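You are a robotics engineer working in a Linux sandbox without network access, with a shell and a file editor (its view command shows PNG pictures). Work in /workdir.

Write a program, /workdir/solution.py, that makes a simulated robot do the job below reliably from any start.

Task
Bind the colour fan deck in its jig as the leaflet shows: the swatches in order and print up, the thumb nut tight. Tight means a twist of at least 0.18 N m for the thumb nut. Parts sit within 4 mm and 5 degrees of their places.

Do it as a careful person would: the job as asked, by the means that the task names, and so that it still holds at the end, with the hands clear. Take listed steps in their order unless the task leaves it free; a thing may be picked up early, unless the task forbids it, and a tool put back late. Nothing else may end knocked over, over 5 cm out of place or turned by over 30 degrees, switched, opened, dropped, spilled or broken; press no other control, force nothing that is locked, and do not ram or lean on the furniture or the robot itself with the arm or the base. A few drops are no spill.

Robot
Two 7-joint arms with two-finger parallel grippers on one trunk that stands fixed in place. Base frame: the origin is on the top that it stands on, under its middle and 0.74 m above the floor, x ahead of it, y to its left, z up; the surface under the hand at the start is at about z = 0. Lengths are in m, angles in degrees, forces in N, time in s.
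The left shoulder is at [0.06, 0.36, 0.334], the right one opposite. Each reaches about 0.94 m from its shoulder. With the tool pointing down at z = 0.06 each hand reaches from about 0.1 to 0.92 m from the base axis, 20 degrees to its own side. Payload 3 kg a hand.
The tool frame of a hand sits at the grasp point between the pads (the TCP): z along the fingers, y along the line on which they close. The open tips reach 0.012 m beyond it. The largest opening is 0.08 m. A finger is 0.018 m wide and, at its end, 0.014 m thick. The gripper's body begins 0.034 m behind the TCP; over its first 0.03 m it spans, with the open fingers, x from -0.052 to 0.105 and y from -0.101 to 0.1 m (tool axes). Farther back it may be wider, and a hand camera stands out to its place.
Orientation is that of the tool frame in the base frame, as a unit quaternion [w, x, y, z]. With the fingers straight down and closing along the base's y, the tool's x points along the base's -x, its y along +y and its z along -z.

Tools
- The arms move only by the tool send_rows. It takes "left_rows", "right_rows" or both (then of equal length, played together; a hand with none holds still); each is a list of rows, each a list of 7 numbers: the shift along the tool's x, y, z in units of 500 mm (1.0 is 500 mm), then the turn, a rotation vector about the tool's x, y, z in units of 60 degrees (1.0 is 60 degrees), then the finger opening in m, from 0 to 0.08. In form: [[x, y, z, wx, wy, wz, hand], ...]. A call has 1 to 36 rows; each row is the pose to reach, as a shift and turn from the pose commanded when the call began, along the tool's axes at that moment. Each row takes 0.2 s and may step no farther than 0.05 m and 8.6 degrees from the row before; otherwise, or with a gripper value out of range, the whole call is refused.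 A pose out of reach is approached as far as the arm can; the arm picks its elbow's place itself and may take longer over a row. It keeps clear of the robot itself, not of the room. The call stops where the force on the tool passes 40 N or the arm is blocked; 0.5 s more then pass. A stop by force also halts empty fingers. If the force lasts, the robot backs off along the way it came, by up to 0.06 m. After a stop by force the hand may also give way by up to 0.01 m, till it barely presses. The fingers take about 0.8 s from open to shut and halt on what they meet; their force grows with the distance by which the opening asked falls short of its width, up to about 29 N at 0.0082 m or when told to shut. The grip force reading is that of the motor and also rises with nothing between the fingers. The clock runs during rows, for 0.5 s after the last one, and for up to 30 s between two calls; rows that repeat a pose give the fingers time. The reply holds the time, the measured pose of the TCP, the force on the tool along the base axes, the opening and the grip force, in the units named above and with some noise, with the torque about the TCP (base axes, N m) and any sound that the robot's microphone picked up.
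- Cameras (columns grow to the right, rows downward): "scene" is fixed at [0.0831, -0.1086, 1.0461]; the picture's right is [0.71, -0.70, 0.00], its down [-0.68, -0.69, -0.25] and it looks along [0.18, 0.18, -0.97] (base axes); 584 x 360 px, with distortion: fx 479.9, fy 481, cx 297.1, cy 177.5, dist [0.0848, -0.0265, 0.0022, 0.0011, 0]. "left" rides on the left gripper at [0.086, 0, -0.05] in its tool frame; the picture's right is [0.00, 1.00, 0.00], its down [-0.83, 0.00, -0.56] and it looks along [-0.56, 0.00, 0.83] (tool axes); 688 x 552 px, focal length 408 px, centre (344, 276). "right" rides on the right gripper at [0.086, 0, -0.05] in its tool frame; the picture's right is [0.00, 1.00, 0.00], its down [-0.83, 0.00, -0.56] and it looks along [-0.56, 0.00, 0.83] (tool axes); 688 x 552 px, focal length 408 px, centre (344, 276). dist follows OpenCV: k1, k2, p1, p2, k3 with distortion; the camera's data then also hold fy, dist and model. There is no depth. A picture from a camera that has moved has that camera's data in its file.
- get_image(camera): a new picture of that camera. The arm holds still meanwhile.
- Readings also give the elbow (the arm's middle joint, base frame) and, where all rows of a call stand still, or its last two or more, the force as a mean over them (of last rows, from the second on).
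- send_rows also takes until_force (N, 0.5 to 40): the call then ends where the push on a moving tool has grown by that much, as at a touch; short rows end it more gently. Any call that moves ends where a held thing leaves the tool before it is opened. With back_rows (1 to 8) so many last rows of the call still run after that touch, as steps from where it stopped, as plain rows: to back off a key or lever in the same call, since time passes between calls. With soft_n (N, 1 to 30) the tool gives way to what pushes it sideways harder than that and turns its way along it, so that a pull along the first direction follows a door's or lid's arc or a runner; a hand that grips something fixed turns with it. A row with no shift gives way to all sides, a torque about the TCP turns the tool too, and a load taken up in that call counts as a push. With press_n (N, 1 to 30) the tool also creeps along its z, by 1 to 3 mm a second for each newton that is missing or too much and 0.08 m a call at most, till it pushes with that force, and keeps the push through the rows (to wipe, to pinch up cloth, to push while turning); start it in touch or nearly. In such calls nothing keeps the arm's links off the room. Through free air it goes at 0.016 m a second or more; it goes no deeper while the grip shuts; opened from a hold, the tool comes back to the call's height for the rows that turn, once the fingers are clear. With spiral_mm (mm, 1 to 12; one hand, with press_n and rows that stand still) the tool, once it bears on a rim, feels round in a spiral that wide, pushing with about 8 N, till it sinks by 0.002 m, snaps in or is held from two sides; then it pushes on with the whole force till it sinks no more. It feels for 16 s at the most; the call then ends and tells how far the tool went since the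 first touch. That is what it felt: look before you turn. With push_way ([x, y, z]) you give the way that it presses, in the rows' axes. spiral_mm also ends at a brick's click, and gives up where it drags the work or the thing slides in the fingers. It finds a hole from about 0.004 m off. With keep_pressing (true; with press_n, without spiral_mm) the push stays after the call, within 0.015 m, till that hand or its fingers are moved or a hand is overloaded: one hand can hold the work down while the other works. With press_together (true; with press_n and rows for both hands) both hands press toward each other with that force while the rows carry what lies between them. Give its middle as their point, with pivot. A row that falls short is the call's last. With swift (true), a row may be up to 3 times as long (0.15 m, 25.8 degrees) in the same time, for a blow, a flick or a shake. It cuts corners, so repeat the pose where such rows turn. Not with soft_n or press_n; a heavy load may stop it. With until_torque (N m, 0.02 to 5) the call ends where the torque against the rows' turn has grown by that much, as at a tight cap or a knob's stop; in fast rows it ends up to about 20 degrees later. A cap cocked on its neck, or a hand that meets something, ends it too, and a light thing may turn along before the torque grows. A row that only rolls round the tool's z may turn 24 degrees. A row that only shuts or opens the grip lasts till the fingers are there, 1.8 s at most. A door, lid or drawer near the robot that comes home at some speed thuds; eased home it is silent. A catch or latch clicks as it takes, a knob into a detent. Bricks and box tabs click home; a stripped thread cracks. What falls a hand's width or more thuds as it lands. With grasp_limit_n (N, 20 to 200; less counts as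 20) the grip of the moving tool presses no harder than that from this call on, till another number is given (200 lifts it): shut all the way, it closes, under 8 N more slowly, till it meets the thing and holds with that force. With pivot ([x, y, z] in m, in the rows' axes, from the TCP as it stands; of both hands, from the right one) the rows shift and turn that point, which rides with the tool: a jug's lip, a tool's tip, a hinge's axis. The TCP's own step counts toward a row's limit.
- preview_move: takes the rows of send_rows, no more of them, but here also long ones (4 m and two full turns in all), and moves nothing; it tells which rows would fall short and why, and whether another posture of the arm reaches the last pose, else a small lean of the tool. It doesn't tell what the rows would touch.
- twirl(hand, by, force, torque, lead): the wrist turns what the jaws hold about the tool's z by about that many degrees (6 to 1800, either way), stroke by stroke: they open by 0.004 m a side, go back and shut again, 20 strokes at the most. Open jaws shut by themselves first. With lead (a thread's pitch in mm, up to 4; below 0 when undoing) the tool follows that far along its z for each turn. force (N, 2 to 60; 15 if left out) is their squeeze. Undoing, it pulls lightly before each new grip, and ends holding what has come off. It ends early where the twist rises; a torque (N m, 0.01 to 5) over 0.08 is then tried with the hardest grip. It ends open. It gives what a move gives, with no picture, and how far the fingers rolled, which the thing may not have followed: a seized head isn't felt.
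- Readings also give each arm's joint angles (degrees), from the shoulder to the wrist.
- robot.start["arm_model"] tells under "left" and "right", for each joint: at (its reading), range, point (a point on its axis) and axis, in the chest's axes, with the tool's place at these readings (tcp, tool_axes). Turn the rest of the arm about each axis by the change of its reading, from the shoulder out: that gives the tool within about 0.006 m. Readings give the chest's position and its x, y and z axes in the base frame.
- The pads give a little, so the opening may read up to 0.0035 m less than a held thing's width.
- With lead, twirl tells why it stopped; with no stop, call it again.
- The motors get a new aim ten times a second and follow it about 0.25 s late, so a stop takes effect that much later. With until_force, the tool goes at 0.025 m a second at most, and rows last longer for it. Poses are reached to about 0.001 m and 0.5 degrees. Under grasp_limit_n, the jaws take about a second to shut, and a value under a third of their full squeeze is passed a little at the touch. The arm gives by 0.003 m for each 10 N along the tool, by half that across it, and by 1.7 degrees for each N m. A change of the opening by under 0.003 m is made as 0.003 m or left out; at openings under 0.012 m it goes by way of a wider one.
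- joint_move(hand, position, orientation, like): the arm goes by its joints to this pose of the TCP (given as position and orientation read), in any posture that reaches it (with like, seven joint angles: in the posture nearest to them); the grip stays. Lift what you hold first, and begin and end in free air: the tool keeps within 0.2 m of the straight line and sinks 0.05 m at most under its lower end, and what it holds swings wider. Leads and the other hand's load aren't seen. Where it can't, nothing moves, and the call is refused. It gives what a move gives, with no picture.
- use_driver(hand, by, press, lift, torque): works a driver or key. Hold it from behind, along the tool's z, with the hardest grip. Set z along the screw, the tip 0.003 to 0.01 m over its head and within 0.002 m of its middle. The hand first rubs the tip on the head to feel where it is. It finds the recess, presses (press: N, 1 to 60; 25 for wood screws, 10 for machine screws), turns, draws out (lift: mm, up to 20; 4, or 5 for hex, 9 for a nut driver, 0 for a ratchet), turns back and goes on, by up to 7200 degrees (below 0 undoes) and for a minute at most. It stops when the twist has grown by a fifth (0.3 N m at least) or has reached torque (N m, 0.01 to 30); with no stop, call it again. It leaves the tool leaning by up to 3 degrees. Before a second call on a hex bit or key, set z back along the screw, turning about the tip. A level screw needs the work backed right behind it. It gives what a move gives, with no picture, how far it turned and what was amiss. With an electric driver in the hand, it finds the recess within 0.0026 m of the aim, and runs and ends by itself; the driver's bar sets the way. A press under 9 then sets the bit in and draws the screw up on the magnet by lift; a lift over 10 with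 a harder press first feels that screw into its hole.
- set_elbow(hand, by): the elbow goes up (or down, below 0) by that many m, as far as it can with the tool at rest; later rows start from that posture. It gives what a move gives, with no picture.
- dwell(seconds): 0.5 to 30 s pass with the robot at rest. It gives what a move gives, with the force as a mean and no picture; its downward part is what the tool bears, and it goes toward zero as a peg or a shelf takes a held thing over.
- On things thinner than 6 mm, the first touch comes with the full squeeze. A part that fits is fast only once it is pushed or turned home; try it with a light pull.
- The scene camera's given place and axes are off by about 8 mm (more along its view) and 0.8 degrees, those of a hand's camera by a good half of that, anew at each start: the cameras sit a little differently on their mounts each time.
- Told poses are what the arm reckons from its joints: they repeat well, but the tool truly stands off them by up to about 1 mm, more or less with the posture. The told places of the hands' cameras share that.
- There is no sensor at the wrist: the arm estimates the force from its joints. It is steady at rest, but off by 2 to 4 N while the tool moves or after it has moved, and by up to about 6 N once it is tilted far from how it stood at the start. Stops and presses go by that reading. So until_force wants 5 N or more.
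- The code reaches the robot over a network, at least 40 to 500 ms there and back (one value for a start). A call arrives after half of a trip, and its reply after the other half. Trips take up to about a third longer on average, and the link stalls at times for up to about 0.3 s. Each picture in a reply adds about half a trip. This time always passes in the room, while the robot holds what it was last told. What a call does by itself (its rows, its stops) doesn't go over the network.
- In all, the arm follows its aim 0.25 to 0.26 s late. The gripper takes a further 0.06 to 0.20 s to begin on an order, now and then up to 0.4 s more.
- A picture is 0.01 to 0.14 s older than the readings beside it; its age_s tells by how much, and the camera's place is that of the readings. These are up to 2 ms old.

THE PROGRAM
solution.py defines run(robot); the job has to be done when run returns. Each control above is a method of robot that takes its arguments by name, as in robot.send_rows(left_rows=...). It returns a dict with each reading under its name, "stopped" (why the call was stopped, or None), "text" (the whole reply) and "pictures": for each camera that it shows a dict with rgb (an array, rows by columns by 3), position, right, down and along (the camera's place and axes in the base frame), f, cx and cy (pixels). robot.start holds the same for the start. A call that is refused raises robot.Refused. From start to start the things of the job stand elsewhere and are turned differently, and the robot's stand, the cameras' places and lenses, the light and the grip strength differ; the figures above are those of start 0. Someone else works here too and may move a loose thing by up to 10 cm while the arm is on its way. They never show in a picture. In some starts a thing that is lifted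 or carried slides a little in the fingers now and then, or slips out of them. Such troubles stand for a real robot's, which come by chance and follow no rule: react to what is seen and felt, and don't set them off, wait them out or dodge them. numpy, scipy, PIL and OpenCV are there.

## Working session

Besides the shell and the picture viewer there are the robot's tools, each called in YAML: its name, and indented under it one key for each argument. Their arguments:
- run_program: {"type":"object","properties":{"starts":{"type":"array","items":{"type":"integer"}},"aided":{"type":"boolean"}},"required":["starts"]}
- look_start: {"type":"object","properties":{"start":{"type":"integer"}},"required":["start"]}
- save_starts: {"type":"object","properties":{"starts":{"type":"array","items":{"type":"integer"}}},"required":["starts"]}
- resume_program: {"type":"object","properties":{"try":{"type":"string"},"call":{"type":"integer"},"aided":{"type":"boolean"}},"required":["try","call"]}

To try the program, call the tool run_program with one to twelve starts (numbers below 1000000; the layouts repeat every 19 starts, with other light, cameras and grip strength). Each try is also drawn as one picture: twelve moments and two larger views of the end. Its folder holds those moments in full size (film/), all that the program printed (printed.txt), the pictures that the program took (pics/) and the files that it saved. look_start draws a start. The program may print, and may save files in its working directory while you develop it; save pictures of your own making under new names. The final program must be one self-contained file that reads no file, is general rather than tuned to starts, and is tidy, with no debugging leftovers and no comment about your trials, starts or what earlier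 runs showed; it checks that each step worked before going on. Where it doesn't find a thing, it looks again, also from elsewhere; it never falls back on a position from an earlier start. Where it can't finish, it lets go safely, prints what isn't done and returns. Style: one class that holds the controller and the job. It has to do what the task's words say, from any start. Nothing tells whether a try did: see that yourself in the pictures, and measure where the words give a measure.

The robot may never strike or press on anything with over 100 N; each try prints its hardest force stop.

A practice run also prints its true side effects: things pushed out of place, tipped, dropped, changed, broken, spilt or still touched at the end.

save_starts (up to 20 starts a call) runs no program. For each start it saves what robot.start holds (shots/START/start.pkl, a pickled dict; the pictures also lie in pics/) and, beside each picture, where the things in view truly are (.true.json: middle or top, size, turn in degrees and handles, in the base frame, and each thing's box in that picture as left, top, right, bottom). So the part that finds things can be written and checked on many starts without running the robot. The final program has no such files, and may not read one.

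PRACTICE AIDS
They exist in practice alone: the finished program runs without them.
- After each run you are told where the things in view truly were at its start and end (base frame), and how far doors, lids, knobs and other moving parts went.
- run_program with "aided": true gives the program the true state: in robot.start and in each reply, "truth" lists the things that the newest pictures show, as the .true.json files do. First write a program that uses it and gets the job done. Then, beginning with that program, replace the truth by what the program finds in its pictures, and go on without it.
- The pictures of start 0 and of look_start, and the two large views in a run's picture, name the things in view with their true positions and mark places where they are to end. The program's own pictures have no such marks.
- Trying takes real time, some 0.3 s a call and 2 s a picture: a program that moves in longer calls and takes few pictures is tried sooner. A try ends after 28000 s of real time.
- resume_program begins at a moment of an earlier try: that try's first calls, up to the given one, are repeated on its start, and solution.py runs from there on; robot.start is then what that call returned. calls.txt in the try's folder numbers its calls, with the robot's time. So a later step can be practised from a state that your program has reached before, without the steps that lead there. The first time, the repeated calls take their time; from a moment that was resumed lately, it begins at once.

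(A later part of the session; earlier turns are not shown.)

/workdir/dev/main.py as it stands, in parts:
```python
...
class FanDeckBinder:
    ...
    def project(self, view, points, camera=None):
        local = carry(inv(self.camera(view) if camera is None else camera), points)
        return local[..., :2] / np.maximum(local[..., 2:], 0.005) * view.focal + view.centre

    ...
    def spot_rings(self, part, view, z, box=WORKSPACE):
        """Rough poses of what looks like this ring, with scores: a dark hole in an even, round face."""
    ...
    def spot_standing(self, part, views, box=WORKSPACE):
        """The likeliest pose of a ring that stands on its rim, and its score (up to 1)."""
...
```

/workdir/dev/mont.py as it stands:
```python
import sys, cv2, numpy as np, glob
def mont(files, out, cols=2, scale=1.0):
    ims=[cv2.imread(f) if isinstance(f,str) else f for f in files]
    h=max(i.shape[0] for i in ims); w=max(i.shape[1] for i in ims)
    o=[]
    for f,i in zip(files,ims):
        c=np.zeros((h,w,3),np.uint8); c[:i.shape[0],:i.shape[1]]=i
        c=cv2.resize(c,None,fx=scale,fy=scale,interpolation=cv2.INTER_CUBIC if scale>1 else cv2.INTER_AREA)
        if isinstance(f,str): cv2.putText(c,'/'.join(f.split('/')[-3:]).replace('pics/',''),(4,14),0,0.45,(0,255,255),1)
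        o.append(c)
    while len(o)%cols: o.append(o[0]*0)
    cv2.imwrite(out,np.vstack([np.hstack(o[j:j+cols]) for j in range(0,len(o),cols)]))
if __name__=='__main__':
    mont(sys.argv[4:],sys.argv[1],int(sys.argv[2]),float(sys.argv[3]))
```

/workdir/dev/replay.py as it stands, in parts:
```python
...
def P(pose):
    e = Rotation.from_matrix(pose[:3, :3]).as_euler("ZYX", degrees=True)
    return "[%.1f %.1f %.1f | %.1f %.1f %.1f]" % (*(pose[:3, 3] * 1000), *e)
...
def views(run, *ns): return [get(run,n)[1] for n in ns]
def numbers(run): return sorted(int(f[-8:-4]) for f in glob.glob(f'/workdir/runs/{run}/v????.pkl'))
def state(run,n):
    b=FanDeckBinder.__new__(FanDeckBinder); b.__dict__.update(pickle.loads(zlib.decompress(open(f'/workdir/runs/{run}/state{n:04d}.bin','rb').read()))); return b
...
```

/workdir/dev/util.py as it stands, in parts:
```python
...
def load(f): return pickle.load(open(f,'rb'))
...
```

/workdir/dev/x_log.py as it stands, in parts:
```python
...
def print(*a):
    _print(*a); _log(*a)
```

```bash
cd /workdir/dev; R=../runs/043_start1009/log.txt; sed -n '826,1200p' $R | grep -v -E "joint|send_|look|preview" | cut -c1-150 | head -75; python3 - <<'E'
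from replay import *
run='043_start1009'; last=None
for n in numbers(run):
    if 380<n<640:
        T=pickle.load(open(f'/workdir/runs/{run}/v{n:04d}.pkl','rb'))[2]
        cur=[(T[k]['centre'],T[k]['yaw']) for k in ('pink swatch','front cover')]
        if cur!=last: print(n,cur)
        last=cur
E
```

```text
  fit pink swatch v[407] [289.2 369.8 58.4 | 0.0 0.1 -0.3] share 0.94 moved 0.1 mm 0.1 deg vs truth [ 1.7 -0.3 -0.7]
  in hand [62.2 -0.0 29.6 | 179.9 19.7 179.8]
 - confirm left pink swatch call 408
  fit jig v[410] [336.2 369.9 0.0 | 0.2 -0.0 -0.0] share 0.86 moved 0.5 mm 0.4 deg 
  fit jig v[410] [336.2 370.0 0.0 | 0.2 -0.0 0.0] share 0.84 moved 0.5 mm 0.4 deg 
  fit pink swatch v[410] [289.3 369.0 53.7 | 0.2 0.3 0.0] share 1.00 moved 1.4 mm 0.3 deg vs truth [ 1.8  0.1 -0.5]
== install front cover call 410 clock 585.9 real 435 cpu 57
  grasp ('right', '[42.0 0.0 5.0 | 180.0 0.0 180.0]', 'crowd 0.0', 'direct')
 - grip right front cover call 415
  fit front cover v[417] [385.7 254.6 18.0 | 0.0 -0.2 0.1] share 1.00 moved 1.5 mm 0.3 deg vs truth [ 0.2 -0.4  0.2]
  fit front cover v[419] [385.5 254.8 17.9 | 0.0 -0.4 0.0] share 1.00 moved 0.3 mm 0.2 deg vs truth [ 0.  -0.1  0.2]
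  fit front cover v[417, 419] [385.6 254.7 17.7 | 0.1 -0.4 0.3] share 1.00 moved 0.3 mm 0.3 deg vs truth [ 0.1 -0.2  0.1]
  fit front cover v[422] [385.3 255.0 17.9 | 0.0 -0.1 -0.0] share 1.00 moved 0.4 mm 0.4 deg vs truth [-0.1  0.  -0. ]
  fit front cover v[417, 419, 422] [385.6 254.8 17.6 | 0.0 -0.5 0.4] share 0.97 moved 0.1 mm 0.1 deg vs truth [ 0.1 -0.1  0. ]
 - lift right call 423
 - bring_over right call 425
 - lower right call 428
  fit front cover v[429] [286.9 369.1 112.1 | -0.1 0.1 -0.3] share 0.85 moved 0.5 mm 0.5 deg vs truth [ 0.4 -0.   0.1]
  fit front cover v[429] [286.9 369.1 112.1 | -0.1 0.1 -0.4] share 0.85 moved 0.4 mm 0.5 deg vs truth [ 0.4 -0.   0. ]
  fit front cover v[429] [282.3 371.7 118.4 | -5.3 13.4 -2.6] share 0.28 moved 5.7 mm 5.6 deg vs truth [-6.1 -1.6 -4.6]
  fit front cover v[429] [286.9 369.0 112.1 | -0.1 -0.0 -0.3] share 0.85 moved 9.1 mm 12.2 deg vs truth [ 0.4 -0.   0.1]
  fit front cover v[429] [288.1 369.7 126.2 | -0.9 18.4 0.0] share 0.06 moved 3.7 mm 5.5 deg vs truth [-1.5  0.1 -0.7]
  fit front cover v[429] [286.9 369.0 112.1 | -0.0 -0.4 -0.3] share 0.85 moved 18.0 mm 23.8 deg vs truth [0.4 0.  0.4]
  in hand [42.8 -0.2 5.1 | 180.0 -0.1 179.8]
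  fit jig v[429] [335.1 369.8 -0.0 | 0.0 -0.0 -0.0] share 0.96 moved 0.4 mm 0.1 deg 
  fit jig v[429] [335.1 369.9 -0.0 | 0.1 -0.0 -0.0] share 0.97 moved 0.5 mm 0.1 deg 
  fit front cover v[431] [287.3 369.1 89.5 | -0.1 0.2 -0.0] share 0.96 moved 0.0 mm 0.1 deg vs truth [-0.2  0.1  0.3]
  in hand [42.9 -0.2 5.1 | 180.0 -0.1 179.7]
  fit jig v[431] [335.0 369.7 -0.0 | -0.0 -0.0 0.0] share 0.94 moved 0.2 mm 0.1 deg 
  fit jig v[431] [335.0 369.7 -0.0 | -0.0 -0.0 0.0] share 0.94 moved 0.2 mm 0.1 deg 
  fit front cover v[435] [287.1 369.1 61.7 | -0.0 0.2 0.0] share 1.00 moved 0.0 mm 0.1 deg vs truth [0.6 0.  0.5]
  in hand [42.9 -0.2 5.1 | 179.9 -0.1 179.8]
 - confirm right front cover call 436
  fit jig v[438] [334.9 369.5 -0.0 | -0.2 -0.0 -0.0] share 0.82 moved 0.2 mm 0.2 deg 
  fit jig v[438] [334.9 369.5 -0.0 | -0.2 -0.0 -0.0] share 0.80 moved 0.2 mm 0.2 deg 
  fit front cover v[438] [286.7 369.2 57.9 | -0.1 -0.1 0.0] share 1.00 moved 0.7 mm 0.2 deg vs truth [-0.8  0.1  0.1]
== install spacer collar call 438 clock 622.6 real 462 cpu 59
 - inspect spacer collar call 438
  fit spacer collar v[442, 445] [287.0 369.8 67.0 | -0.2 -0.0 -0.0] share 0.00 moved 0.0 mm 0.0 deg vs truth [ 71.  -25.2  57.5]
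  fit spacer collar v[442, 445] [287.0 369.8 69.0 | -0.2 -0.0 -0.0] share 0.00 moved 0.0 mm 0.0 deg vs truth [ 71.  -25.2  59.5]
  fit spacer collar v[442, 445] [287.0 369.8 71.0 | -0.2 -0.0 -0.0] share 0.00 moved 0.0 mm 0.0 deg vs truth [ 71.  -25.2  61.5]
  fit spacer collar v[442, 445] [287.0 369.8 73.0 | -0.2 -0.0 -0.0] share 0.00 moved 0.0 mm 0.0 deg vs truth [ 71.  -25.2  63.5]
  fit spacer collar v[442, 445] [287.0 369.8 75.0 | -0.2 -0.0 -0.0] share 0.00 moved 0.0 mm 0.0 deg vs truth [ 71.  -25.2  65.5]
  fit spacer collar v[442, 445] [287.0 369.8 77.0 | -0.2 -0.0 -0.0] share 0.00 moved 0.0 mm 0.0 deg vs truth [ 71.  -25.2  67.5]
  INSPECTED spacer collar [433.2 -653.7 11.5 | 165.0 -0.0 90.0] view 445
  grasp None
 - drag spacer collar call 445
  shift [ -0. -50.   0.] of [433.2 -653.7 11.5 | 165.0 -0.0 90.0]
 - inspect spacer collar call 451
      POSTURE differs [ 9.  0. -9. -0.  1.  0. -1.] [-42.   4.   4. 140.   0.  41.   4.]
  fit spacer collar v[454, 457] [287.0 369.8 67.0 | -0.2 -0.0 -0.0] share 0.00 moved 0.0 mm 0.0 deg vs truth [ 71.  -25.2  57.5]
  fit spacer collar v[454, 457] [287.0 369.8 69.0 | -0.2 -0.0 -0.0] share 0.00 moved 0.0 mm 0.0 deg vs truth [ 71.  -25.2  59.5]
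  fit spacer collar v[454, 457] [287.0 369.8 71.0 | -0.2 -0.0 -0.0] share 0.00 moved 0.0 mm 0.0 deg vs truth [ 71.  -25.2  61.5]
  fit spacer collar v[454, 457] [287.0 369.8 73.0 | -0.2 -0.0 -0.0] share 0.00 moved 0.0 mm 0.0 deg vs truth [ 71.  -25.2  63.5]
  fit spacer collar v[454, 457] [287.0 369.8 75.0 | -0.2 -0.0 -0.0] share 0.00 moved 0.0 mm 0.0 deg vs truth [ 71.  -25.2  65.5]
  fit spacer collar v[454, 457] [287.0 369.8 77.0 | -0.2 -0.0 -0.0] share 0.00 moved 0.0 mm 0.0 deg vs truth [ 71.  -25.2  67.5]
  INSPECTED spacer collar [433.8 -654.5 11.5 | 135.0 -0.0 90.0] view 457
 - inspect front cover call 457
  fit front cover v[463, 466] [306.2 369.2 61.4 | 1.4 16.4 1.8] share 0.43 moved 44.5 mm 17.6 deg vs truth [16.2  1.4 -9.9]
  fit front cover v[463, 466] [279.8 370.4 60.7 | -2.1 -7.8 -13.9] share 0.39 moved 5.4 mm 12.0 deg vs truth [-7.9 -0.8  9.2]
  INSPECTED front cover False view 466
  grasp None
 - drag spacer collar call 466
  shift [ -0. -50.   0.] of [433.8 -654.5 11.5 | 135.0 -0.0 90.0]
 - inspect spacer collar call 477
  fit spacer collar v[480, 483] [287.0 369.8 67.0 | -0.2 -0.0 -0.0] share 0.00 moved 0.0 mm 0.0 deg vs truth [ 71.  -25.2  57.5]
  fit spacer collar v[480, 483] [287.0 369.8 69.0 | -0.2 -0.0 -0.0] share 0.00 moved 0.0 mm 0.0 deg vs truth [ 71.  -25.2  59.5]
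  fit spacer collar v[480, 483] [287.0 369.8 71.0 | -0.2 -0.0 -0.0] share 0.00 moved 0.0 mm 0.0 deg vs truth [ 71.  -25.2  61.5]
  fit spacer collar v[480, 483] [287.0 369.8 73.0 | -0.2 -0.0 -0.0] share 0.00 moved 0.0 mm 0.0 deg vs truth [ 71.  -25.2  63.5]
  fit spacer collar v[480, 483] [287.0 369.8 75.0 | -0.2 -0.0 -0.0] share 0.00 moved 0.0 mm 0.0 deg vs truth [ 71.  -25.2  65.5]
  fit spacer collar v[480, 483] [287.0 369.8 77.0 | -0.2 -0.0 -0.0] share 0.00 moved 0.0 mm 0.0 deg vs truth [ 71.  -25.2  67.5]
  INSPECTED spacer collar [431.0 -652.6 11.5 | 165.0 -0.0 90.0] view 483
 - inspect front cover call 483
  fit front cover v[489, 492] [306.5 369.2 61.5 | 1.5 16.5 1.8] share 0.43 moved 44.6 mm 17.7 deg vs truth [ 16.4   1.4 -10. ]
  fit front cover v[489, 492] [283.5 369.4 57.4 | 0.0 -5.1 -0.8] share 0.64 moved 7.3 mm 3.6 deg vs truth [-4.1  0.4  3.6]
381 [([0.231, 0.574, 0.016], -74.0), ([0.433, 0.255, 0.016], -90.0)]
401 [([0.335, 0.369, 0.11], -90.0), ([0.433, 0.255, 0.016], -90.0)]
403 [([0.335, 0.369, 0.088], -90.0), ([0.433, 0.255, 0.016], -90.0)]
407 [([0.335, 0.37, 0.057], -90.0), ([0.433, 0.255, 0.016], -90.0)]
410 [([0.335, 0.369, 0.052], -90.0), ([0.433, 0.255, 0.016], -90.0)]
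429 [([0.335, 0.369, 0.052], -90.0), ([0.334, 0.369, 0.11], -90.0)]
431 [([0.335, 0.369, 0.052], -90.0), ([0.335, 0.369, 0.087], -90.0)]
435 [([0.335, 0.369, 0.052], -90.0), ([0.334, 0.369, 0.059], -90.0)]
438 [([0.335, 0.369, 0.052], -90.0), ([0.335, 0.369, 0.056], -90.0)]
520 [([0.48, 0.002, 0.319], -180.0), ([0.48, -0.002, 0.32], -180.0)]
522 [([0.48, 0.002, 0.319], 180.0), ([0.48, -0.002, 0.32], -180.0)]
535 [([0.434, 0.105, 0.113], 90.0), ([0.433, 0.105, 0.109], 90.0)]
542 [([0.435, 0.105, 0.02], 90.0), ([0.434, 0.105, 0.016], 90.0)]
```

```bash
cd /workdir/dev; python3 - <<'E'
from replay import *
run='043_start1009'; ns=numbers(run); b=state(run,72); ims=[]
print(ns[:8], P(b.parts[10].pose), b.gain)
for n in ns[:6]:
    v=views(run,n)[0]
    px=b.project(v,np.array([0.216,0.395,0.009])).round().astype(int)
    print(n,px,[(P(p),round(s,2)) for p,s in b.spot_rings(b.parts[10],v,0.011)], (lambda o:(P(o[0]),round(float(o[1]),2)))(b.spot_standing(b.parts[10],[v])))
    if 0<px[0]<688 and 0<px[1]<552:
        im=cv2.copyMakeBorder(np.uint8(v.rgb.clip(0,255))[...,::-1],40,40,40,40,0)[px[1]:px[1]+80,px[0]:px[0]+80]
        ims.append(cv2.resize(im,(276,276),interpolation=cv2.INTER_CUBIC))
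while len(ims)<4: ims.append(ims[0]*0)
big=[np.uint8(v.rgb.clip(0,255))[...,::-1] for v in views(run,445,492)]
cv2.imwrite('/tmp/a.png',np.hstack([np.vstack(ims[:2]),np.vstack(ims[2:4])]+big))
E
```

```text
[9, 12, 16, 22, 25, 29, 34, 37] [428.5 -661.5 11.5 | 0.0 0.0 90.0] {'left': array([0.936, 0.868, 0.833], dtype=float32), 'right': array([0.865, 0.85 , 0.849], dtype=float32)}
9 [772 217] [] ('[61.0 157.5 11.5 | 0.0 0.0 90.0]', 0.56)
12 [1035   72] [] ('[428.5 -661.5 11.5 | 0.0 0.0 90.0]', 0.74)
16 [794  55] [] ('[414.3 -135.6 11.5 | 150.0 0.0 90.0]', 0.3)
22 [545 209] [] ('[262.0 378.0 11.5 | 90.0 0.0 90.0]', 0.52)
25 [563  44] [] ('[263.5 376.5 11.5 | 90.0 0.0 90.0]', 0.47)
29 [235  97] [] ('[263.5 379.5 11.5 | 90.0 0.0 90.0]', 0.48)
```

View /tmp/a.png

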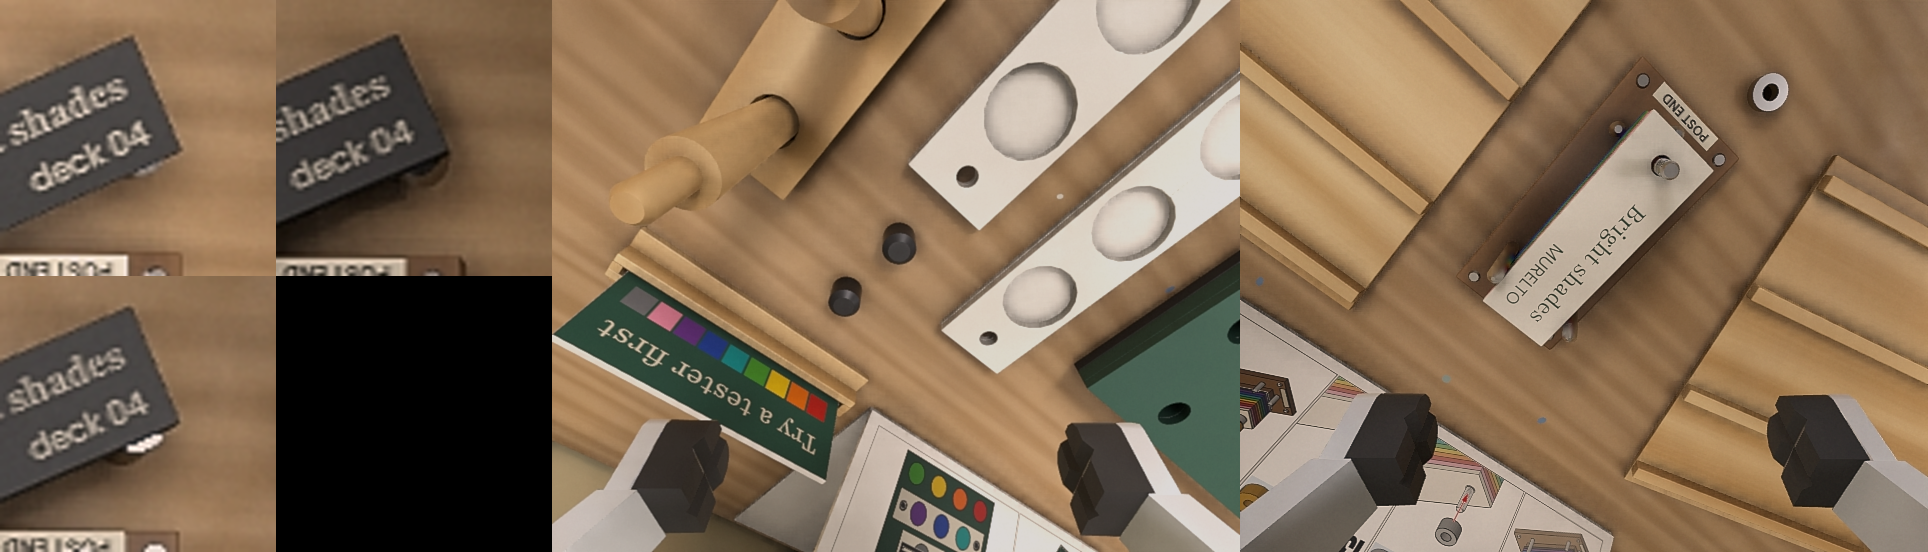

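```bash
cd /workdir/dev; wc -l main.py; grep -n "    def " main.py
```

```text
1746 main.py
175:    def __init__(self, robot):
202:    def chain(self, hand, angles):
220:    def solve(self, hand, goals, angles, rounds):
235:    def balls(self, hand, angles):
254:    def clearances(self, hand, angles, other_angles=None):
259:        def column(at_x, at_y, radius, top):
277:    def free_up_to(self, y):
281:    def postures(self, hand, lows, highs):
309:    def other(hand):
312:    def tool(self, hand):
317:    def joints(self, hand):
320:    def holds(self, hand, grasp):
323:    def check_hold(self, hand):
332:    def row(self, hand, pose):
337:    def in_reach(self, hand, *poses):
341:    def move(self, hand, goal, stride=0.03, rest=1, **options):
359:    def settle(self, hand, goal):
369:    def set_fingers(self, hand, opening):
373:    def let_go(self, hand):
377:    def rise(self, hand):
383:    def draw_back(self, hand):
388:    def find_way(self, hand, goal):
410:    def swing(self, hand, goal):
429:    def roomy(self, hand, angles, wanted):
440:    def glide(self, hand, angles):
446:    def travel(self, hand, goal):
465:    def park(self, hand, beside=None):
474:    def go_above(self, hand, lows, highs, penalties=0.0):
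490:    def told_camera(picture):
495:    def camera(self, view):
498:    def project(self, view, points, camera=None):
503:    def sample(image, pixels):
507:    def blot(self, mask, view, points, border=7):
514:    def look(self, hand):
536:    def look_at(self, hand, point, distance, yaws=(0,), leans=(-34,)):
547:    def open_table(self, view):
560:    def top_view(self, view, z, step, box=WORKSPACE):
572:    def corners(thing):
581:    def outline(shape, eye):
583:        def rectangle(box, top, bottom, out):
593:        def circle(middle, radius, out, count):
610:    def visible(self, thing, pose, view):
625:    def find_edges(self, thing, pose, view, mask, reach):
666:    def misfit(self, edges, pose, camera=None):
670:    def fit(self, thing, guess, views, spread, reaches=(12, 6, 3), about=None):
676:        def errors(trial):
691:    def minimise(errors, values, scale):
693:        def loss(squares):
700:    def calibrate(self, hand):
723:    def fit_mount(self, part, views):
729:        def errors(trial):
744:    def middle(part):
748:    def likeness(thing, rgb):
763:    def match(evidence, points, step, pattern, radius, yaws, allowed=1):
777:    def colours(self, view, pose, points):
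782:    def facing(self, view, pose):
787:    def lettering(self, view, pose, mask):
797:    def print_on_top(self, part, pose, views):
807:    def right_way_round(self, part, pose, views):
811:        def post(trial, view):
822:        def hole(trial, view):
833:    def blobs(self, thing, view, z, shape, box=WORKSPACE):
845:    def spot(self, part, view, box=WORKSPACE):
851:    def spot_jig(self, view):
853:        def fittings(x, y):
871:    def around(point, radius):
874:    def spot_rings(self, part, view, z, box=WORKSPACE):
898:    def spot_standing(self, part, views, box=WORKSPACE):
908:        def pattern(x, y):
916:    def sightings(self, thing, views):
942:    def survey(self, shift=0.0):
952:    def note_places(self, views):
957:    def find_boards(self):
962:        def fits(board, strip):
970:    def map_clutter(self, views):
974:        def carve(masks, heights):
999:    def by_handiness(self, point):
1002:    def views_of(self, point, distance, sides, count):
1013:    def silhouette(self, part, start, views):
1032:    def fit_on_post(self, part, views):
1039:    def measure_ring(self, part, guess, views):
1055:    def measure_plate(self, part, guess, views):
1075:    def inspect(self, part, guess):
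1091:    def search(self, part):
1093:        def guesses():
1111:    def seat(self, part, hand=None):
1117:    def rank(part):
1120:    def on_post(self, part, pose=None):
1126:    def in_place(self, part, hand=None, tilt=3.5):
1133:    def over(pose, grasp):
1138:    def grasp(along, yaw, lean, width, depth, cost=0.0, direct=False, face=np.eye(4), spare=0.008, skew=0):
1147:    def grasps(self, part):
1165:    def post_grasp(self, yaw, lean):
1169:    def righting_grasps(self, part):
1185:    def surface(shape, step):
1187:        def square(x, y, half):
1203:    def terrain(self, without=None):
1205:        def cells(points):
1219:    def hand_shell(width, opening):
1221:        def fingers(margin):
1233:    def crowding(self, heights, tool, grasp):
1241:    def resting(self, part, pose, heights):
1250:    def effort(self, hand, pose, grasps):
1255:    def fitting_cost(self, hand, part, grasps, heights):
1263:    def choose_grasp(self, part):
1285:    def awkwardness(self, hand, part):
1290:    def free_places(self, part):
1310:    def choose_shift(self, part):
1336:    def drag(self, part):
1365:    def come_down(self, hand, part, grasp, clearance=0.0):
1375:    def watch(self, part, views, expected):
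1389:    def grip(self, hand, part, grasp):
1405:    def by_faces(grasp):
1408:    def shut_on(self, hand, part, grasp):
1416:    def lift(self, hand):
1425:    def hand_over(self, giver):
1460:    def remeasure_in_hand(self, hand, view):
1482:    def pivoted(part):
1486:    def remeasure_jig(self, views):
1496:    def bring_over(self, hand, places, penalties):
1504:    def bring_to_jig(self, hand):
1511:    def put_aside(self, hand):
1529:    def line_up(self, hand, height, aside):
1542:    def lower(self, hand):
1568:    def twirl(self, hand, degrees, torque, squeeze):
1581:    def centre_on(self, hand, nut):
1590:    def tighten(self, hand):
1606:    def confirm(self, hand, part):
1622:    def prepare(self):
1648:    def take(self, part):
1664:    def fetch(self, part):
1682:    def mend_stack(self, part):
1695:    def install(self, part):
1716:    def free_hands(self):
1726:    def run(self):
```

```bash
cd /workdir/dev; sed -n 1,420p main.py
```

```text
"""Binds the colour fan deck in its jig: back cover, swatches, front cover, collar, thumb nut.

Poses are 4 x 4 matrices. A part's frame sits on its top face at the middle of its hole (or at
the foot of its post), z up out of the print, x toward the far end. The jig's frame sits on the
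table under its middle, x pointing away from the label.
"""
from contextlib import suppress
from functools import cache
from itertools import islice, product
from types import SimpleNamespace

import cv2
import numpy as np
from numpy.linalg import inv, norm
from scipy import ndimage
from scipy.optimize import least_squares, linprog
from scipy.spatial.transform import Rotation

HANDS = ("left", "right")

# The parts in the leaflet's order: name, shape and colour (in a light that shows the table as WOOD).
PARTS = (
    ("back cover", "cover", (72, 69, 67)),
    ("purple swatch", "strip", (110, 72, 128)),
    ("blue swatch", "strip", (76, 92, 167)),
    ("teal swatch", "strip", (53, 130, 125)),
    ("green swatch", "strip", (106, 168, 80)),
    ("yellow swatch", "strip", (228, 188, 54)),
    ("orange swatch", "strip", (207, 109, 49)),
    ("red swatch", "strip", (207, 74, 67)),
    ("pink swatch", "strip", (209, 130, 148)),
    ("front cover", "strip", (244, 230, 214)),
    ("spacer collar", "collar", (140, 135, 128)),
    ("thumb nut", "nut", (150, 105, 30)),
)
WOOD = np.array([160.0, 125.0, 90.0])
JIG_COLOUR = (100, 72, 52)

# Sizes in m.
NEAR_END, FAR_END, HALF_WIDTH = -0.015, 0.110, 0.020
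MIDDLE = (NEAR_END + FAR_END) / 2
PLATE = (NEAR_END, FAR_END, -HALF_WIDTH, HALF_WIDTH)
POST_LENGTH, POST_WIDTH = 0.057, 0.008
THICKNESS = {"cover": 0.004, "strip": 0.004, "collar": 0.009, "nut": 0.013}
BALANCE = {"cover": 0.025, "strip": MIDDLE, "collar": 0.0, "nut": 0.0}
RINGS = {"collar": (0.0045, 0.0095), "nut": (0.0042, 0.0131)}
PRINT_BOX = (0.072, 0.103, -0.014, 0.014)
POST_CORNERS = tuple(product((-0.0045, 0.0045), (-0.0045, 0.0045), (0, POST_LENGTH)))
JIG_BOX = (-0.084, 0.084, -0.039, 0.039)
JIG_BED = (-0.0625, 0.0625, -0.014, 0.014)
JIG_LABEL = (-0.0835, -0.0745, -0.0222, 0.0222)
JIG_SCREWS = tuple(product((-0.076, 0.076), (-0.031, 0.031)))
JIG_PINS = ((-0.048, 0.025, 0.028), (-0.048, -0.025, 0.028), (-0.0675, 0, 0.028),
            (0.0675, 0, 0.028), (0.045, 0.0255, 0.067), (0.045, -0.0255, 0.067))
JIG_BASE_TOP, JIG_BED_TOP, SCREW_TOP, SCREW_RADIUS = 0.008, 0.018, 0.009, 0.0032
POST_TOP = JIG_BED_TOP + THICKNESS["cover"] + POST_LENGTH
BOARD_BOX = (-0.135, 0.135, -0.112, 0.112)
BOARD_RIBS = tuple((x - 0.005, x + 0.005, *BOARD_BOX[2:]) for x in (-0.118, -0.042, 0.042, 0.118))
BOARD_SLOTS = tuple(product((-0.08, 0.08), (-0.075, 0, 0.075), [0]))
BOARD_TOP, RIB_TOP, SWATCH_TOP = 0.005, 0.014, 0.018
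FINGERTIP = 0.012
ARM_FOOT = ((0.122, 0.09), (0.11, 0.16), (0.063, 0.334))

WORKSPACE = (-0.02, 0.69, -0.66, 0.90)
CELL, GRAIN = 0.005, 0.00125
NEAREST_LEAFLET, LEAFLET_SLOPE, LEAFLET_TOP = 0.455, 0.58, 0.27
POT_TOP, ARCH_TOP = 0.053, 0.089
BLOCKED, REGRASP = 4.0, 6.0
CARRY_HEIGHT, PARKED_ABOVE = 0.112, 0.6
SWING_ROOM = 0.045
THREAD_PITCH, THREAD_LEAD_IN = 1.25, 0.0045
PROOF_TWIST, SNUG_TWIST, LAST_TWIST = 0.25, 0.3, 0.38
READY, PARKED = (25.0, -20, 0, 130, 0, 70, 0), (-20.0, -25, 0, 70, 0, 110, 0)

# Offsets (mm) at which a part is offered to the post in turn; the camera is least sure along its own side.
PROBES = ((0, 0), (1.4, 0), (-1.4, 0), (0, 0), (2.8, 0), (-2.8, 0),
          *product((0.7, -0.7, 2.1, -2.1), (1.2, -1.2)), (4, 0), (-4, 0), (0, 2.4), (0, -2.4))

# How far a pose may be from its guess: mm along and degrees about its own axes.
FLAT = (30, 30, 0.1, 0.1, 0.1, 20)
UNTILTED = (30, 30, 10, 0.02, 0.02, 20)
LOOSE = (30, 30, 10, 8, 8, 20)
FIXED = (3, 3, 0.05, 0.02, 0.02, 0.5)
ON_POST = (1, 1, 3, 0.3, 0.3, 0.01)


class Setback(Exception):
    """A step did not work; the part has to be found and taken again."""


class OutOfReach(Setback):
    """An arm does not get to a pose; nothing has been disturbed."""


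def frame(at=(0, 0, 0), yaw=0.0, pitch=0.0, roll=0.0):
    pose = np.eye(4)
    pose[:3, :3] = Rotation.from_euler("ZYX", [yaw, pitch, roll], degrees=True).as_matrix()
    pose[:3, 3] = at
    return pose


def downward(at, yaw=0.0, lean=0.0):
    """A tool pose with the fingers down and the camera on the -x side; lean < 0 raises the camera."""
    return frame(at, yaw, 180 - lean)


def nudge(change):
    """The small motion given as mm along and degrees about three axes."""
    pose = np.eye(4)
    pose[:3, :3] = cv2.Rodrigues(np.radians(change[3:]))[0]
    pose[:3, 3] = np.divide(change[:3], 1000)
    return pose


def overturned(pose):
    """A plate's pose with its faces swapped."""
    return pose @ frame((0, 0, -THICKNESS["strip"]), roll=180)


def raised(pose, by):
    return frame((0, 0, by)) @ pose


def carry(pose, points):
    return np.asarray(points) @ pose[:3, :3].T + pose[:3, 3]


def yaw_of(pose):
    return np.degrees(np.arctan2(pose[1, 0], pose[0, 0]))


def tilt_of(pose):
    return np.degrees(np.arccos(np.clip(pose[2, 2], -1, 1)))


def gap(first, second):
    """Distance (m) and angle (degrees) between two poses."""
    step = inv(first) @ second
    return norm(step[:3, 3]), np.degrees(Rotation.from_matrix(step[:3, :3]).magnitude())


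def alike(pose, others):
    """How much each of the other tool poses resembles this one: 0, 1 (but for the roll) or 3."""
    steps = inv(pose) @ others
    return ((norm(steps[:, :3, 3], axis=1) < 0.012) & (steps[:, 2, 2] > 0.98)) * (1 + 2 * (steps[:, 0, 0] > 0.95))


def patch(box, z, rows, columns):
    """A grid of points on a level rectangle."""
    return np.array(list(product(np.linspace(*box[:2], rows), np.linspace(*box[2:], columns), [z])))


def spokes(count):
    angle = np.arange(count) * 2 * np.pi / count
    return np.c_[np.cos(angle), np.sin(angle), np.zeros(count)]


def within(x, y, box, margin=0.0):
    return (x > box[0] - margin) & (x < box[1] + margin) & (y > box[2] - margin) & (y < box[3] + margin)


def best_of(scored):
    return max(scored, key=lambda item: item[1])


def hue_gap(rgb, colour):
    """How far colours are apart, whatever their brightness."""
    rgb, colour = np.asarray(rgb, np.float32) + 1, np.asarray(colour, np.float32) + 1
    return norm(rgb / rgb.sum(-1, keepdims=True) - colour / colour.sum(), axis=-1)


class FanDeckBinder:
    """Controls the two arms and does the job."""

    def __init__(self, robot):
        self.robot = robot
        self.reading = robot.start
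        self.arm = {hand: {key: np.array(value) for key, value in robot.start["arm_model"][hand].items()}
                    for hand in HANDS}
        self.aim = {hand: self.tool(hand) for hand in HANDS}
        self.opening = dict.fromkeys(HANDS, 0.08)
        self.held = dict.fromkeys(HANDS)
        self.mount = {hand: inv(self.tool(hand)) @ self.told_camera(robot.start["pictures"][hand])
                      for hand in HANDS}
        self.mount_error = {hand: np.eye(4) for hand in HANDS}
        self.gain = dict.fromkeys(HANDS)
        self.parts = [SimpleNamespace(name=name, shape=shape, colour=colour, pose=None, in_hand=None, grasp=None,
                                      taken_from=None, tried=[], misses=0, lettering=0.06, done=False)
                      for name, shape, colour in PARTS]
        self.jig = SimpleNamespace(name="jig", shape="jig", colour=JIG_COLOUR, pose=None, done=True)
        self.jig_seen_by = {}
        self.post = np.array([-MIDDLE, 0.0])
        self.boards = []
        self.barred = {hand: [] for hand in HANDS}
        self.cramped = dict.fromkeys(HANDS, 0)
        self.clutter = None
        self.frontier = np.full(round((WORKSPACE[3] - WORKSPACE[2]) / CELL), NEAREST_LEAFLET)
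        self.random = np.random.default_rng(0)

    # ------------------------------------------------------------------ kinematics

    def chain(self, hand, angles):
        """Joint points, joint axes and tool poses for rows of joint angles."""
        arm = self.arm[hand]
        turn = np.tile(np.eye(3), (len(angles), 1, 1))
        shift = np.tile(self.reading["chest position"], (len(angles), 1))
        points, axes = [], []
        for axis, point, angle in zip(arm["axis"], arm["point"], np.radians(angles - arm["at"]).T):
            cross = np.cross(np.eye(3), axis / norm(axis))
            points.append(turn @ point + shift)
            axes.append(turn @ axis)
            angle = angle[:, None, None]
            turn = turn @ (np.eye(3) + np.sin(angle) * cross + (1 - np.cos(angle)) * (cross @ cross))
            shift = points[-1] - turn @ point
        tools = np.tile(np.eye(4), (len(angles), 1, 1))
        tools[:, :3, :3] = turn @ Rotation.from_matrix(arm["tool_axes"].T).as_matrix()
        tools[:, :3, 3] = turn @ arm["tcp"] + shift
        return np.stack(points, 1), np.stack(axes, 1), tools

    def solve(self, hand, goals, angles, rounds):
        """Joint angles that reach the goals from the given ones, and whether each does."""
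        low, high = self.arm[hand]["range"].T + [[1], [-1]]
        for _ in range(rounds):
            points, axes, tools = self.chain(hand, angles)
            twist = Rotation.from_matrix(goals[:, :3, :3] @ tools[:, :3, :3].mT).as_rotvec()
            miss = np.c_[goals[:, :3, 3] - tools[:, :3, 3], 0.25 * twist]
            jacobian = np.concatenate([np.cross(axes, tools[:, None, :3, 3] - points), 0.25 * axes], 2)
            ease = np.clip(np.minimum(angles - low, high - angles) / 12, 0.05, 1)[..., None]
            step = ease * jacobian @ np.linalg.solve(
                jacobian.mT @ (ease * jacobian) + 1e-4 * np.eye(6), miss[..., None])
            step = np.degrees(step[..., 0])
            angles = np.clip(angles + step / np.maximum(1, abs(step).max(1, keepdims=True) / 25), low, high)
        return angles, norm(miss, axis=1) < 5e-4

    def balls(self, hand, angles):
        """The arm as balls: middles and radii; 0-1 are the shoulder, 9 and on the wrist and hand."""
        points, axes, tools = self.chain(hand, angles)
        shoulder, upper, elbow, wrist = (points[:, i] for i in (0, 2, 3, 4))
        forearm = wrist + axes[:, 4] * ((elbow - wrist) * axes[:, 4]).sum(1, keepdims=True)
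        balls = [(shoulder + side * axes[:, 1], 0.075) for side in (-0.065, 0.065)]
        balls += [(shoulder + part * (upper - shoulder), 0.06) for part in (0.4, 0.7)]
        balls += [(elbow + side * axes[:, 3], 0.065) for side in (-0.05, 0.05)]
        balls += [(forearm + part * (wrist - forearm), 0.06) for part in (0.25, 0.5, 0.75)]
        balls += [(wrist + side * axes[:, 5], 0.045) for side in (-0.06, 0.02)]
        on_tool = [((0, 0, z), 0.046) for z in (-0.13, -0.18, -0.23)]
        on_tool += [((0, y, -0.065), 0.03) for y in (-0.075, 0.075)]
        on_tool += [((0, 0, -0.08), 0.053), ((0.092, 0, -0.058), 0.02), ((0, 0, 0), FINGERTIP)]
        part = self.held[hand]
        if part is not None:
            on_tool += [(corner, 0.001) for corner in carry(part.in_hand, self.corners(part))]
        balls += [(tools[:, :3, :3] @ np.array(at) + tools[:, :3, 3], radius) for at, radius in on_tool]
        return np.stack([ball[0] for ball in balls], 1), np.array([ball[1] for ball in balls])

    def clearances(self, hand, angles, other_angles=None):
        """For each posture, the room to the robot itself, above the work and before the leaflets."""
        middles, radii = self.balls(hand, angles)
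        x, y, z = np.moveaxis(middles, 2, 0)

        def column(at_x, at_y, radius, top):
            return np.hypot(np.maximum(np.hypot(x - at_x, y - at_y) - radius, 0), np.maximum(z - top, 0)) - radii

        room = [column(0.02 - 0.24 * z, 0, 0.035, np.inf), column(-0.01, 0, 0.06, 0.125)]
        for arm, size in product(self.arm.values(), ARM_FOOT):
            room.append(column(*arm["point"][0, :2], *size)[:, 7:])
        others = [(middles[:, :3], radii[:3], 9)]
        if other_angles is not None:
            others.append((*self.balls(self.other(hand), other_angles[None]), 0))
        for centres, sizes, first in others:
            apart = norm(middles[:, first:, None] - centres[:, None], axis=3)
            room.append((apart - sizes).min(2) - radii[first:])
        aside = np.arange(-6, 7) * 0.015
        front = (self.free_up_to(y[..., None] + aside) + (LEAFLET_SLOPE * z - x)[..., None]) * 0.86
        front = np.hypot(np.maximum(front, 0), aside).min(2) + np.minimum(front[..., 6], 0)
        ahead = np.minimum(front, WORKSPACE[1] - x) - radii
        return np.c_[np.concatenate(room, 1).min(1), (z - radii).min(1) - 0.092, ahead.min(1)]

    def free_up_to(self, y):
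        """The x at which the leaflets, which lean away from the robot, stand on the table."""
        return self.frontier[np.clip(np.int32((y - WORKSPACE[2]) / CELL), 0, len(self.frontier) - 1)]

    def postures(self, hand, lows, highs):
        """For pairs of a low and a high tool pose: the best posture at the high one, and its cost."""
        inward = 1 if hand == "right" else -1
        away = np.array(lows)[:, :2, 3] - self.arm[hand]["point"][0, :2]
        seeds = np.array([(-0.6 * swing, 10 - 0.4 * abs(swing), swing, 125, wrist, 45, roll)
                          for swing, wrist in ((0, 0), (60, 40), (-60, -40), (100, 100), (-100, -100))
                          for roll in (-150, -45, 60)])
        angles = np.tile(seeds, (len(lows), 1))
        angles[:, 0] += np.repeat(inward * np.degrees(np.arctan2(away[:, 1], away[:, 0])), len(seeds))
        low, high = self.arm[hand]["range"].T
        cost = np.zeros(len(angles))
        for goals, rounds, nearest in ((lows, 30, -0.025), (highs, 10, 0.0)):
            before = angles
            angles, reached = self.solve(hand, np.repeat(goals, len(seeds), 0), angles, rounds)
            spare = np.minimum(np.minimum(angles - low, high - angles).min(1), angles[:, 3] - 30)
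            room, _, ahead = self.clearances(hand, angles).T
            cost = np.maximum(cost, np.where(reached & (room > -0.015) & (ahead > nearest), 0, np.inf)
                              + np.maximum(0.015 - ahead, 0) / 0.015
                              + (np.maximum(16 - spare, 0) / 8) ** 2
                              + (np.maximum(0.025 - room, 0) / 0.015) ** 2
                              + (abs(angles[:, 2]) + abs(angles[:, 4])) / 120)
        cost += np.maximum(abs(angles - before).max(1) - 35, 0) / 10
        best = cost.reshape(len(lows), -1).argmin(1) + np.arange(len(lows)) * len(seeds)
        return angles[best], cost[best] + sum(2 * alike(pose, lows) for pose in self.barred[hand])

    # ---------------------------------------------------------------------- motion

    @staticmethod
    def other(hand):
        return HANDS[1 - HANDS.index(hand)]

    def tool(self, hand):
        pose = frame(self.reading[hand + "_position"])
        pose[:3, :3] = Rotation.from_quat(self.reading[hand + "_orientation"], scalar_first=True).as_matrix()
        return pose

    def joints(self, hand):
        return np.array(self.reading[hand + "_joint angles"])

    def holds(self, hand, grasp):
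        return abs(self.reading[hand + "_opening"] - grasp.width) < min(0.004, 0.8 * grasp.width)

    def check_hold(self, hand):
        part = self.held[hand]
        if part is None:
            return
        part.pose = self.tool(hand) @ part.in_hand
        if not self.holds(hand, part.grasp):
            self.held[hand] = None
            raise Setback(f"the {part.name} is not between the fingers")

    def row(self, hand, pose):
        step = inv(self.aim[hand]) @ pose
        turn = Rotation.from_matrix(step[:3, :3]).as_rotvec(degrees=True)
        return np.r_[step[:3, 3] / 0.5, turn / 60]

    def in_reach(self, hand, *poses):
        rows = [[*self.row(hand, pose).tolist(), self.opening[hand]] for pose in poses]
        return "fall short" not in self.robot.preview_move(**{hand + "_rows": rows})["text"]

    def move(self, hand, goal, stride=0.03, rest=1, **options):
        """Moves the tool in a straight line. Returns False where something stopped it."""
        start, whole = self.aim[hand], self.row(hand, goal)
        length, angle = gap(start, goal)
        count = int(np.clip(np.ceil(max(length / stride, angle / 8)), 1, 36 - rest))
        shares = np.minimum(np.arange(1, count + rest + 1) / count, 1)
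        rows = [[*(whole * share).tolist(), self.opening[hand]] for share in shares]
        self.reading = self.robot.send_rows(**{hand + "_rows": rows}, **options)
        self.aim[hand] = goal
        if self.reading["stopped"] and length > 1e-4:
            share = (self.tool(hand) - start)[:3, 3] @ (goal - start)[:3, 3] / length ** 2
            self.aim[hand] = start @ nudge(whole * share * np.repeat([500, 60], 3))
        off, turned = gap(self.aim[hand], self.tool(hand))
        if off > 0.004 or turned > 2:
            self.aim[hand] = self.tool(hand)
        self.check_hold(hand)
        return not self.reading["stopped"] and off <= 0.004

    def settle(self, hand, goal):
        """Moves the tool and takes out what it is left short."""
        self.move(hand, goal, 0.015, rest=2)
        for _ in range(3):
            miss = (goal - self.tool(hand))[:3, 3]
            if norm(miss) < 0.0011:
                break
            self.aim[hand] = frame(-0.5 * miss) @ self.aim[hand]
            self.move(hand, goal, rest=2)

    def set_fingers(self, hand, opening):
        self.opening[hand] = float(opening)
        self.move(hand, self.aim[hand], rest=3)

    def let_go(self, hand):
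        self.held[hand] = None
        self.set_fingers(hand, min(self.reading[hand + "_opening"] + 0.013, 0.08))

    def rise(self, hand):
        """Lifts the hand and what it holds straight up until they are above the work."""
        lack = -self.clearances(hand, self.joints(hand)[None])[0, 1]
        if lack > 0:
            self.move(hand, raised(self.aim[hand], lack + 0.01), 0.02)

    def draw_back(self, hand):
        """Takes a hand straight up and away from the wall, so that the arm has room to swing."""
        for shift in ((-0.003, 0, 0.03), (min(NEAREST_LEAFLET - self.aim[hand][0, 3], 0), 0, 0.01)):
            self.move(hand, frame(shift) @ self.aim[hand], 0.015)

    def find_way(self, hand, goal):
        """Postures that lead to the goal clear of the robot, the work, the leaflets and the wall."""
        start, beside = self.joints(hand), self.joints(self.other(hand))
        needed = np.minimum(self.clearances(hand, np.array([start, goal]), beside).min(0), (SWING_ROOM, 0.004, 0.035))
        shares = np.linspace(0, 1, 16)[:, None]
        low, high = self.arm[hand]["range"].T
        best = (np.inf, None)
        for spread, count in ((0, 1), (8, 80), (20, 200), (45, 500)):
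            vias = start + (goal - start) * self.random.uniform(0.25, 0.75, (count, 1, 1))
            vias = np.clip(vias + self.random.normal(0, spread, (count, 1, 7)), low + 1, high - 1)
            ways = np.concatenate([start + (vias - start) * shares, vias + (goal - vias) * shares], 1)
            room = self.clearances(hand, ways.reshape(-1, 7), beside).reshape(count, -1, 3)
            lack = np.maximum(needed - 0.004 - room.min(1), 0).max(1)
            pick = np.argmin(1e6 * lack + norm(np.diff(ways, axis=1), axis=2).sum(1))
            if lack[pick] < best[0]:
                best = (lack[pick], [vias[pick, 0], goal] if spread else [goal])
            if best[0] == 0:
                break
        if best[0] > 0.008:
            raise OutOfReach(f"there is no clear way for the {hand} arm")
        return best[1]

    def swing(self, hand, goal):
        """Turns the joints evenly to a posture, in pieces that are nearly straight."""
        start = self.joints(hand)
        way = self.chain(hand, np.linspace(start, goal, 9))[2][:, :3, 3]
        bulge = norm(way - np.linspace(way[0], way[-1], 9), axis=1).max()
        pieces = 1 + int(max(abs(goal - start)[:6].max() / 70, np.sqrt(bulge / 0.1)))
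        for angles in np.linspace(start, goal, pieces + 1)[1:]:
            before, pose = self.tool(hand), self.chain(hand, angles[None])[2][0]
            quaternion = Rotation.from_matrix(pose[:3, :3]).as_quat(scalar_first=True)
            self.reading = self.robot.joint_move(hand=hand, position=pose[:3, 3].tolist(),
                                                 orientation=quaternion.tolist(), like=angles.tolist())
```

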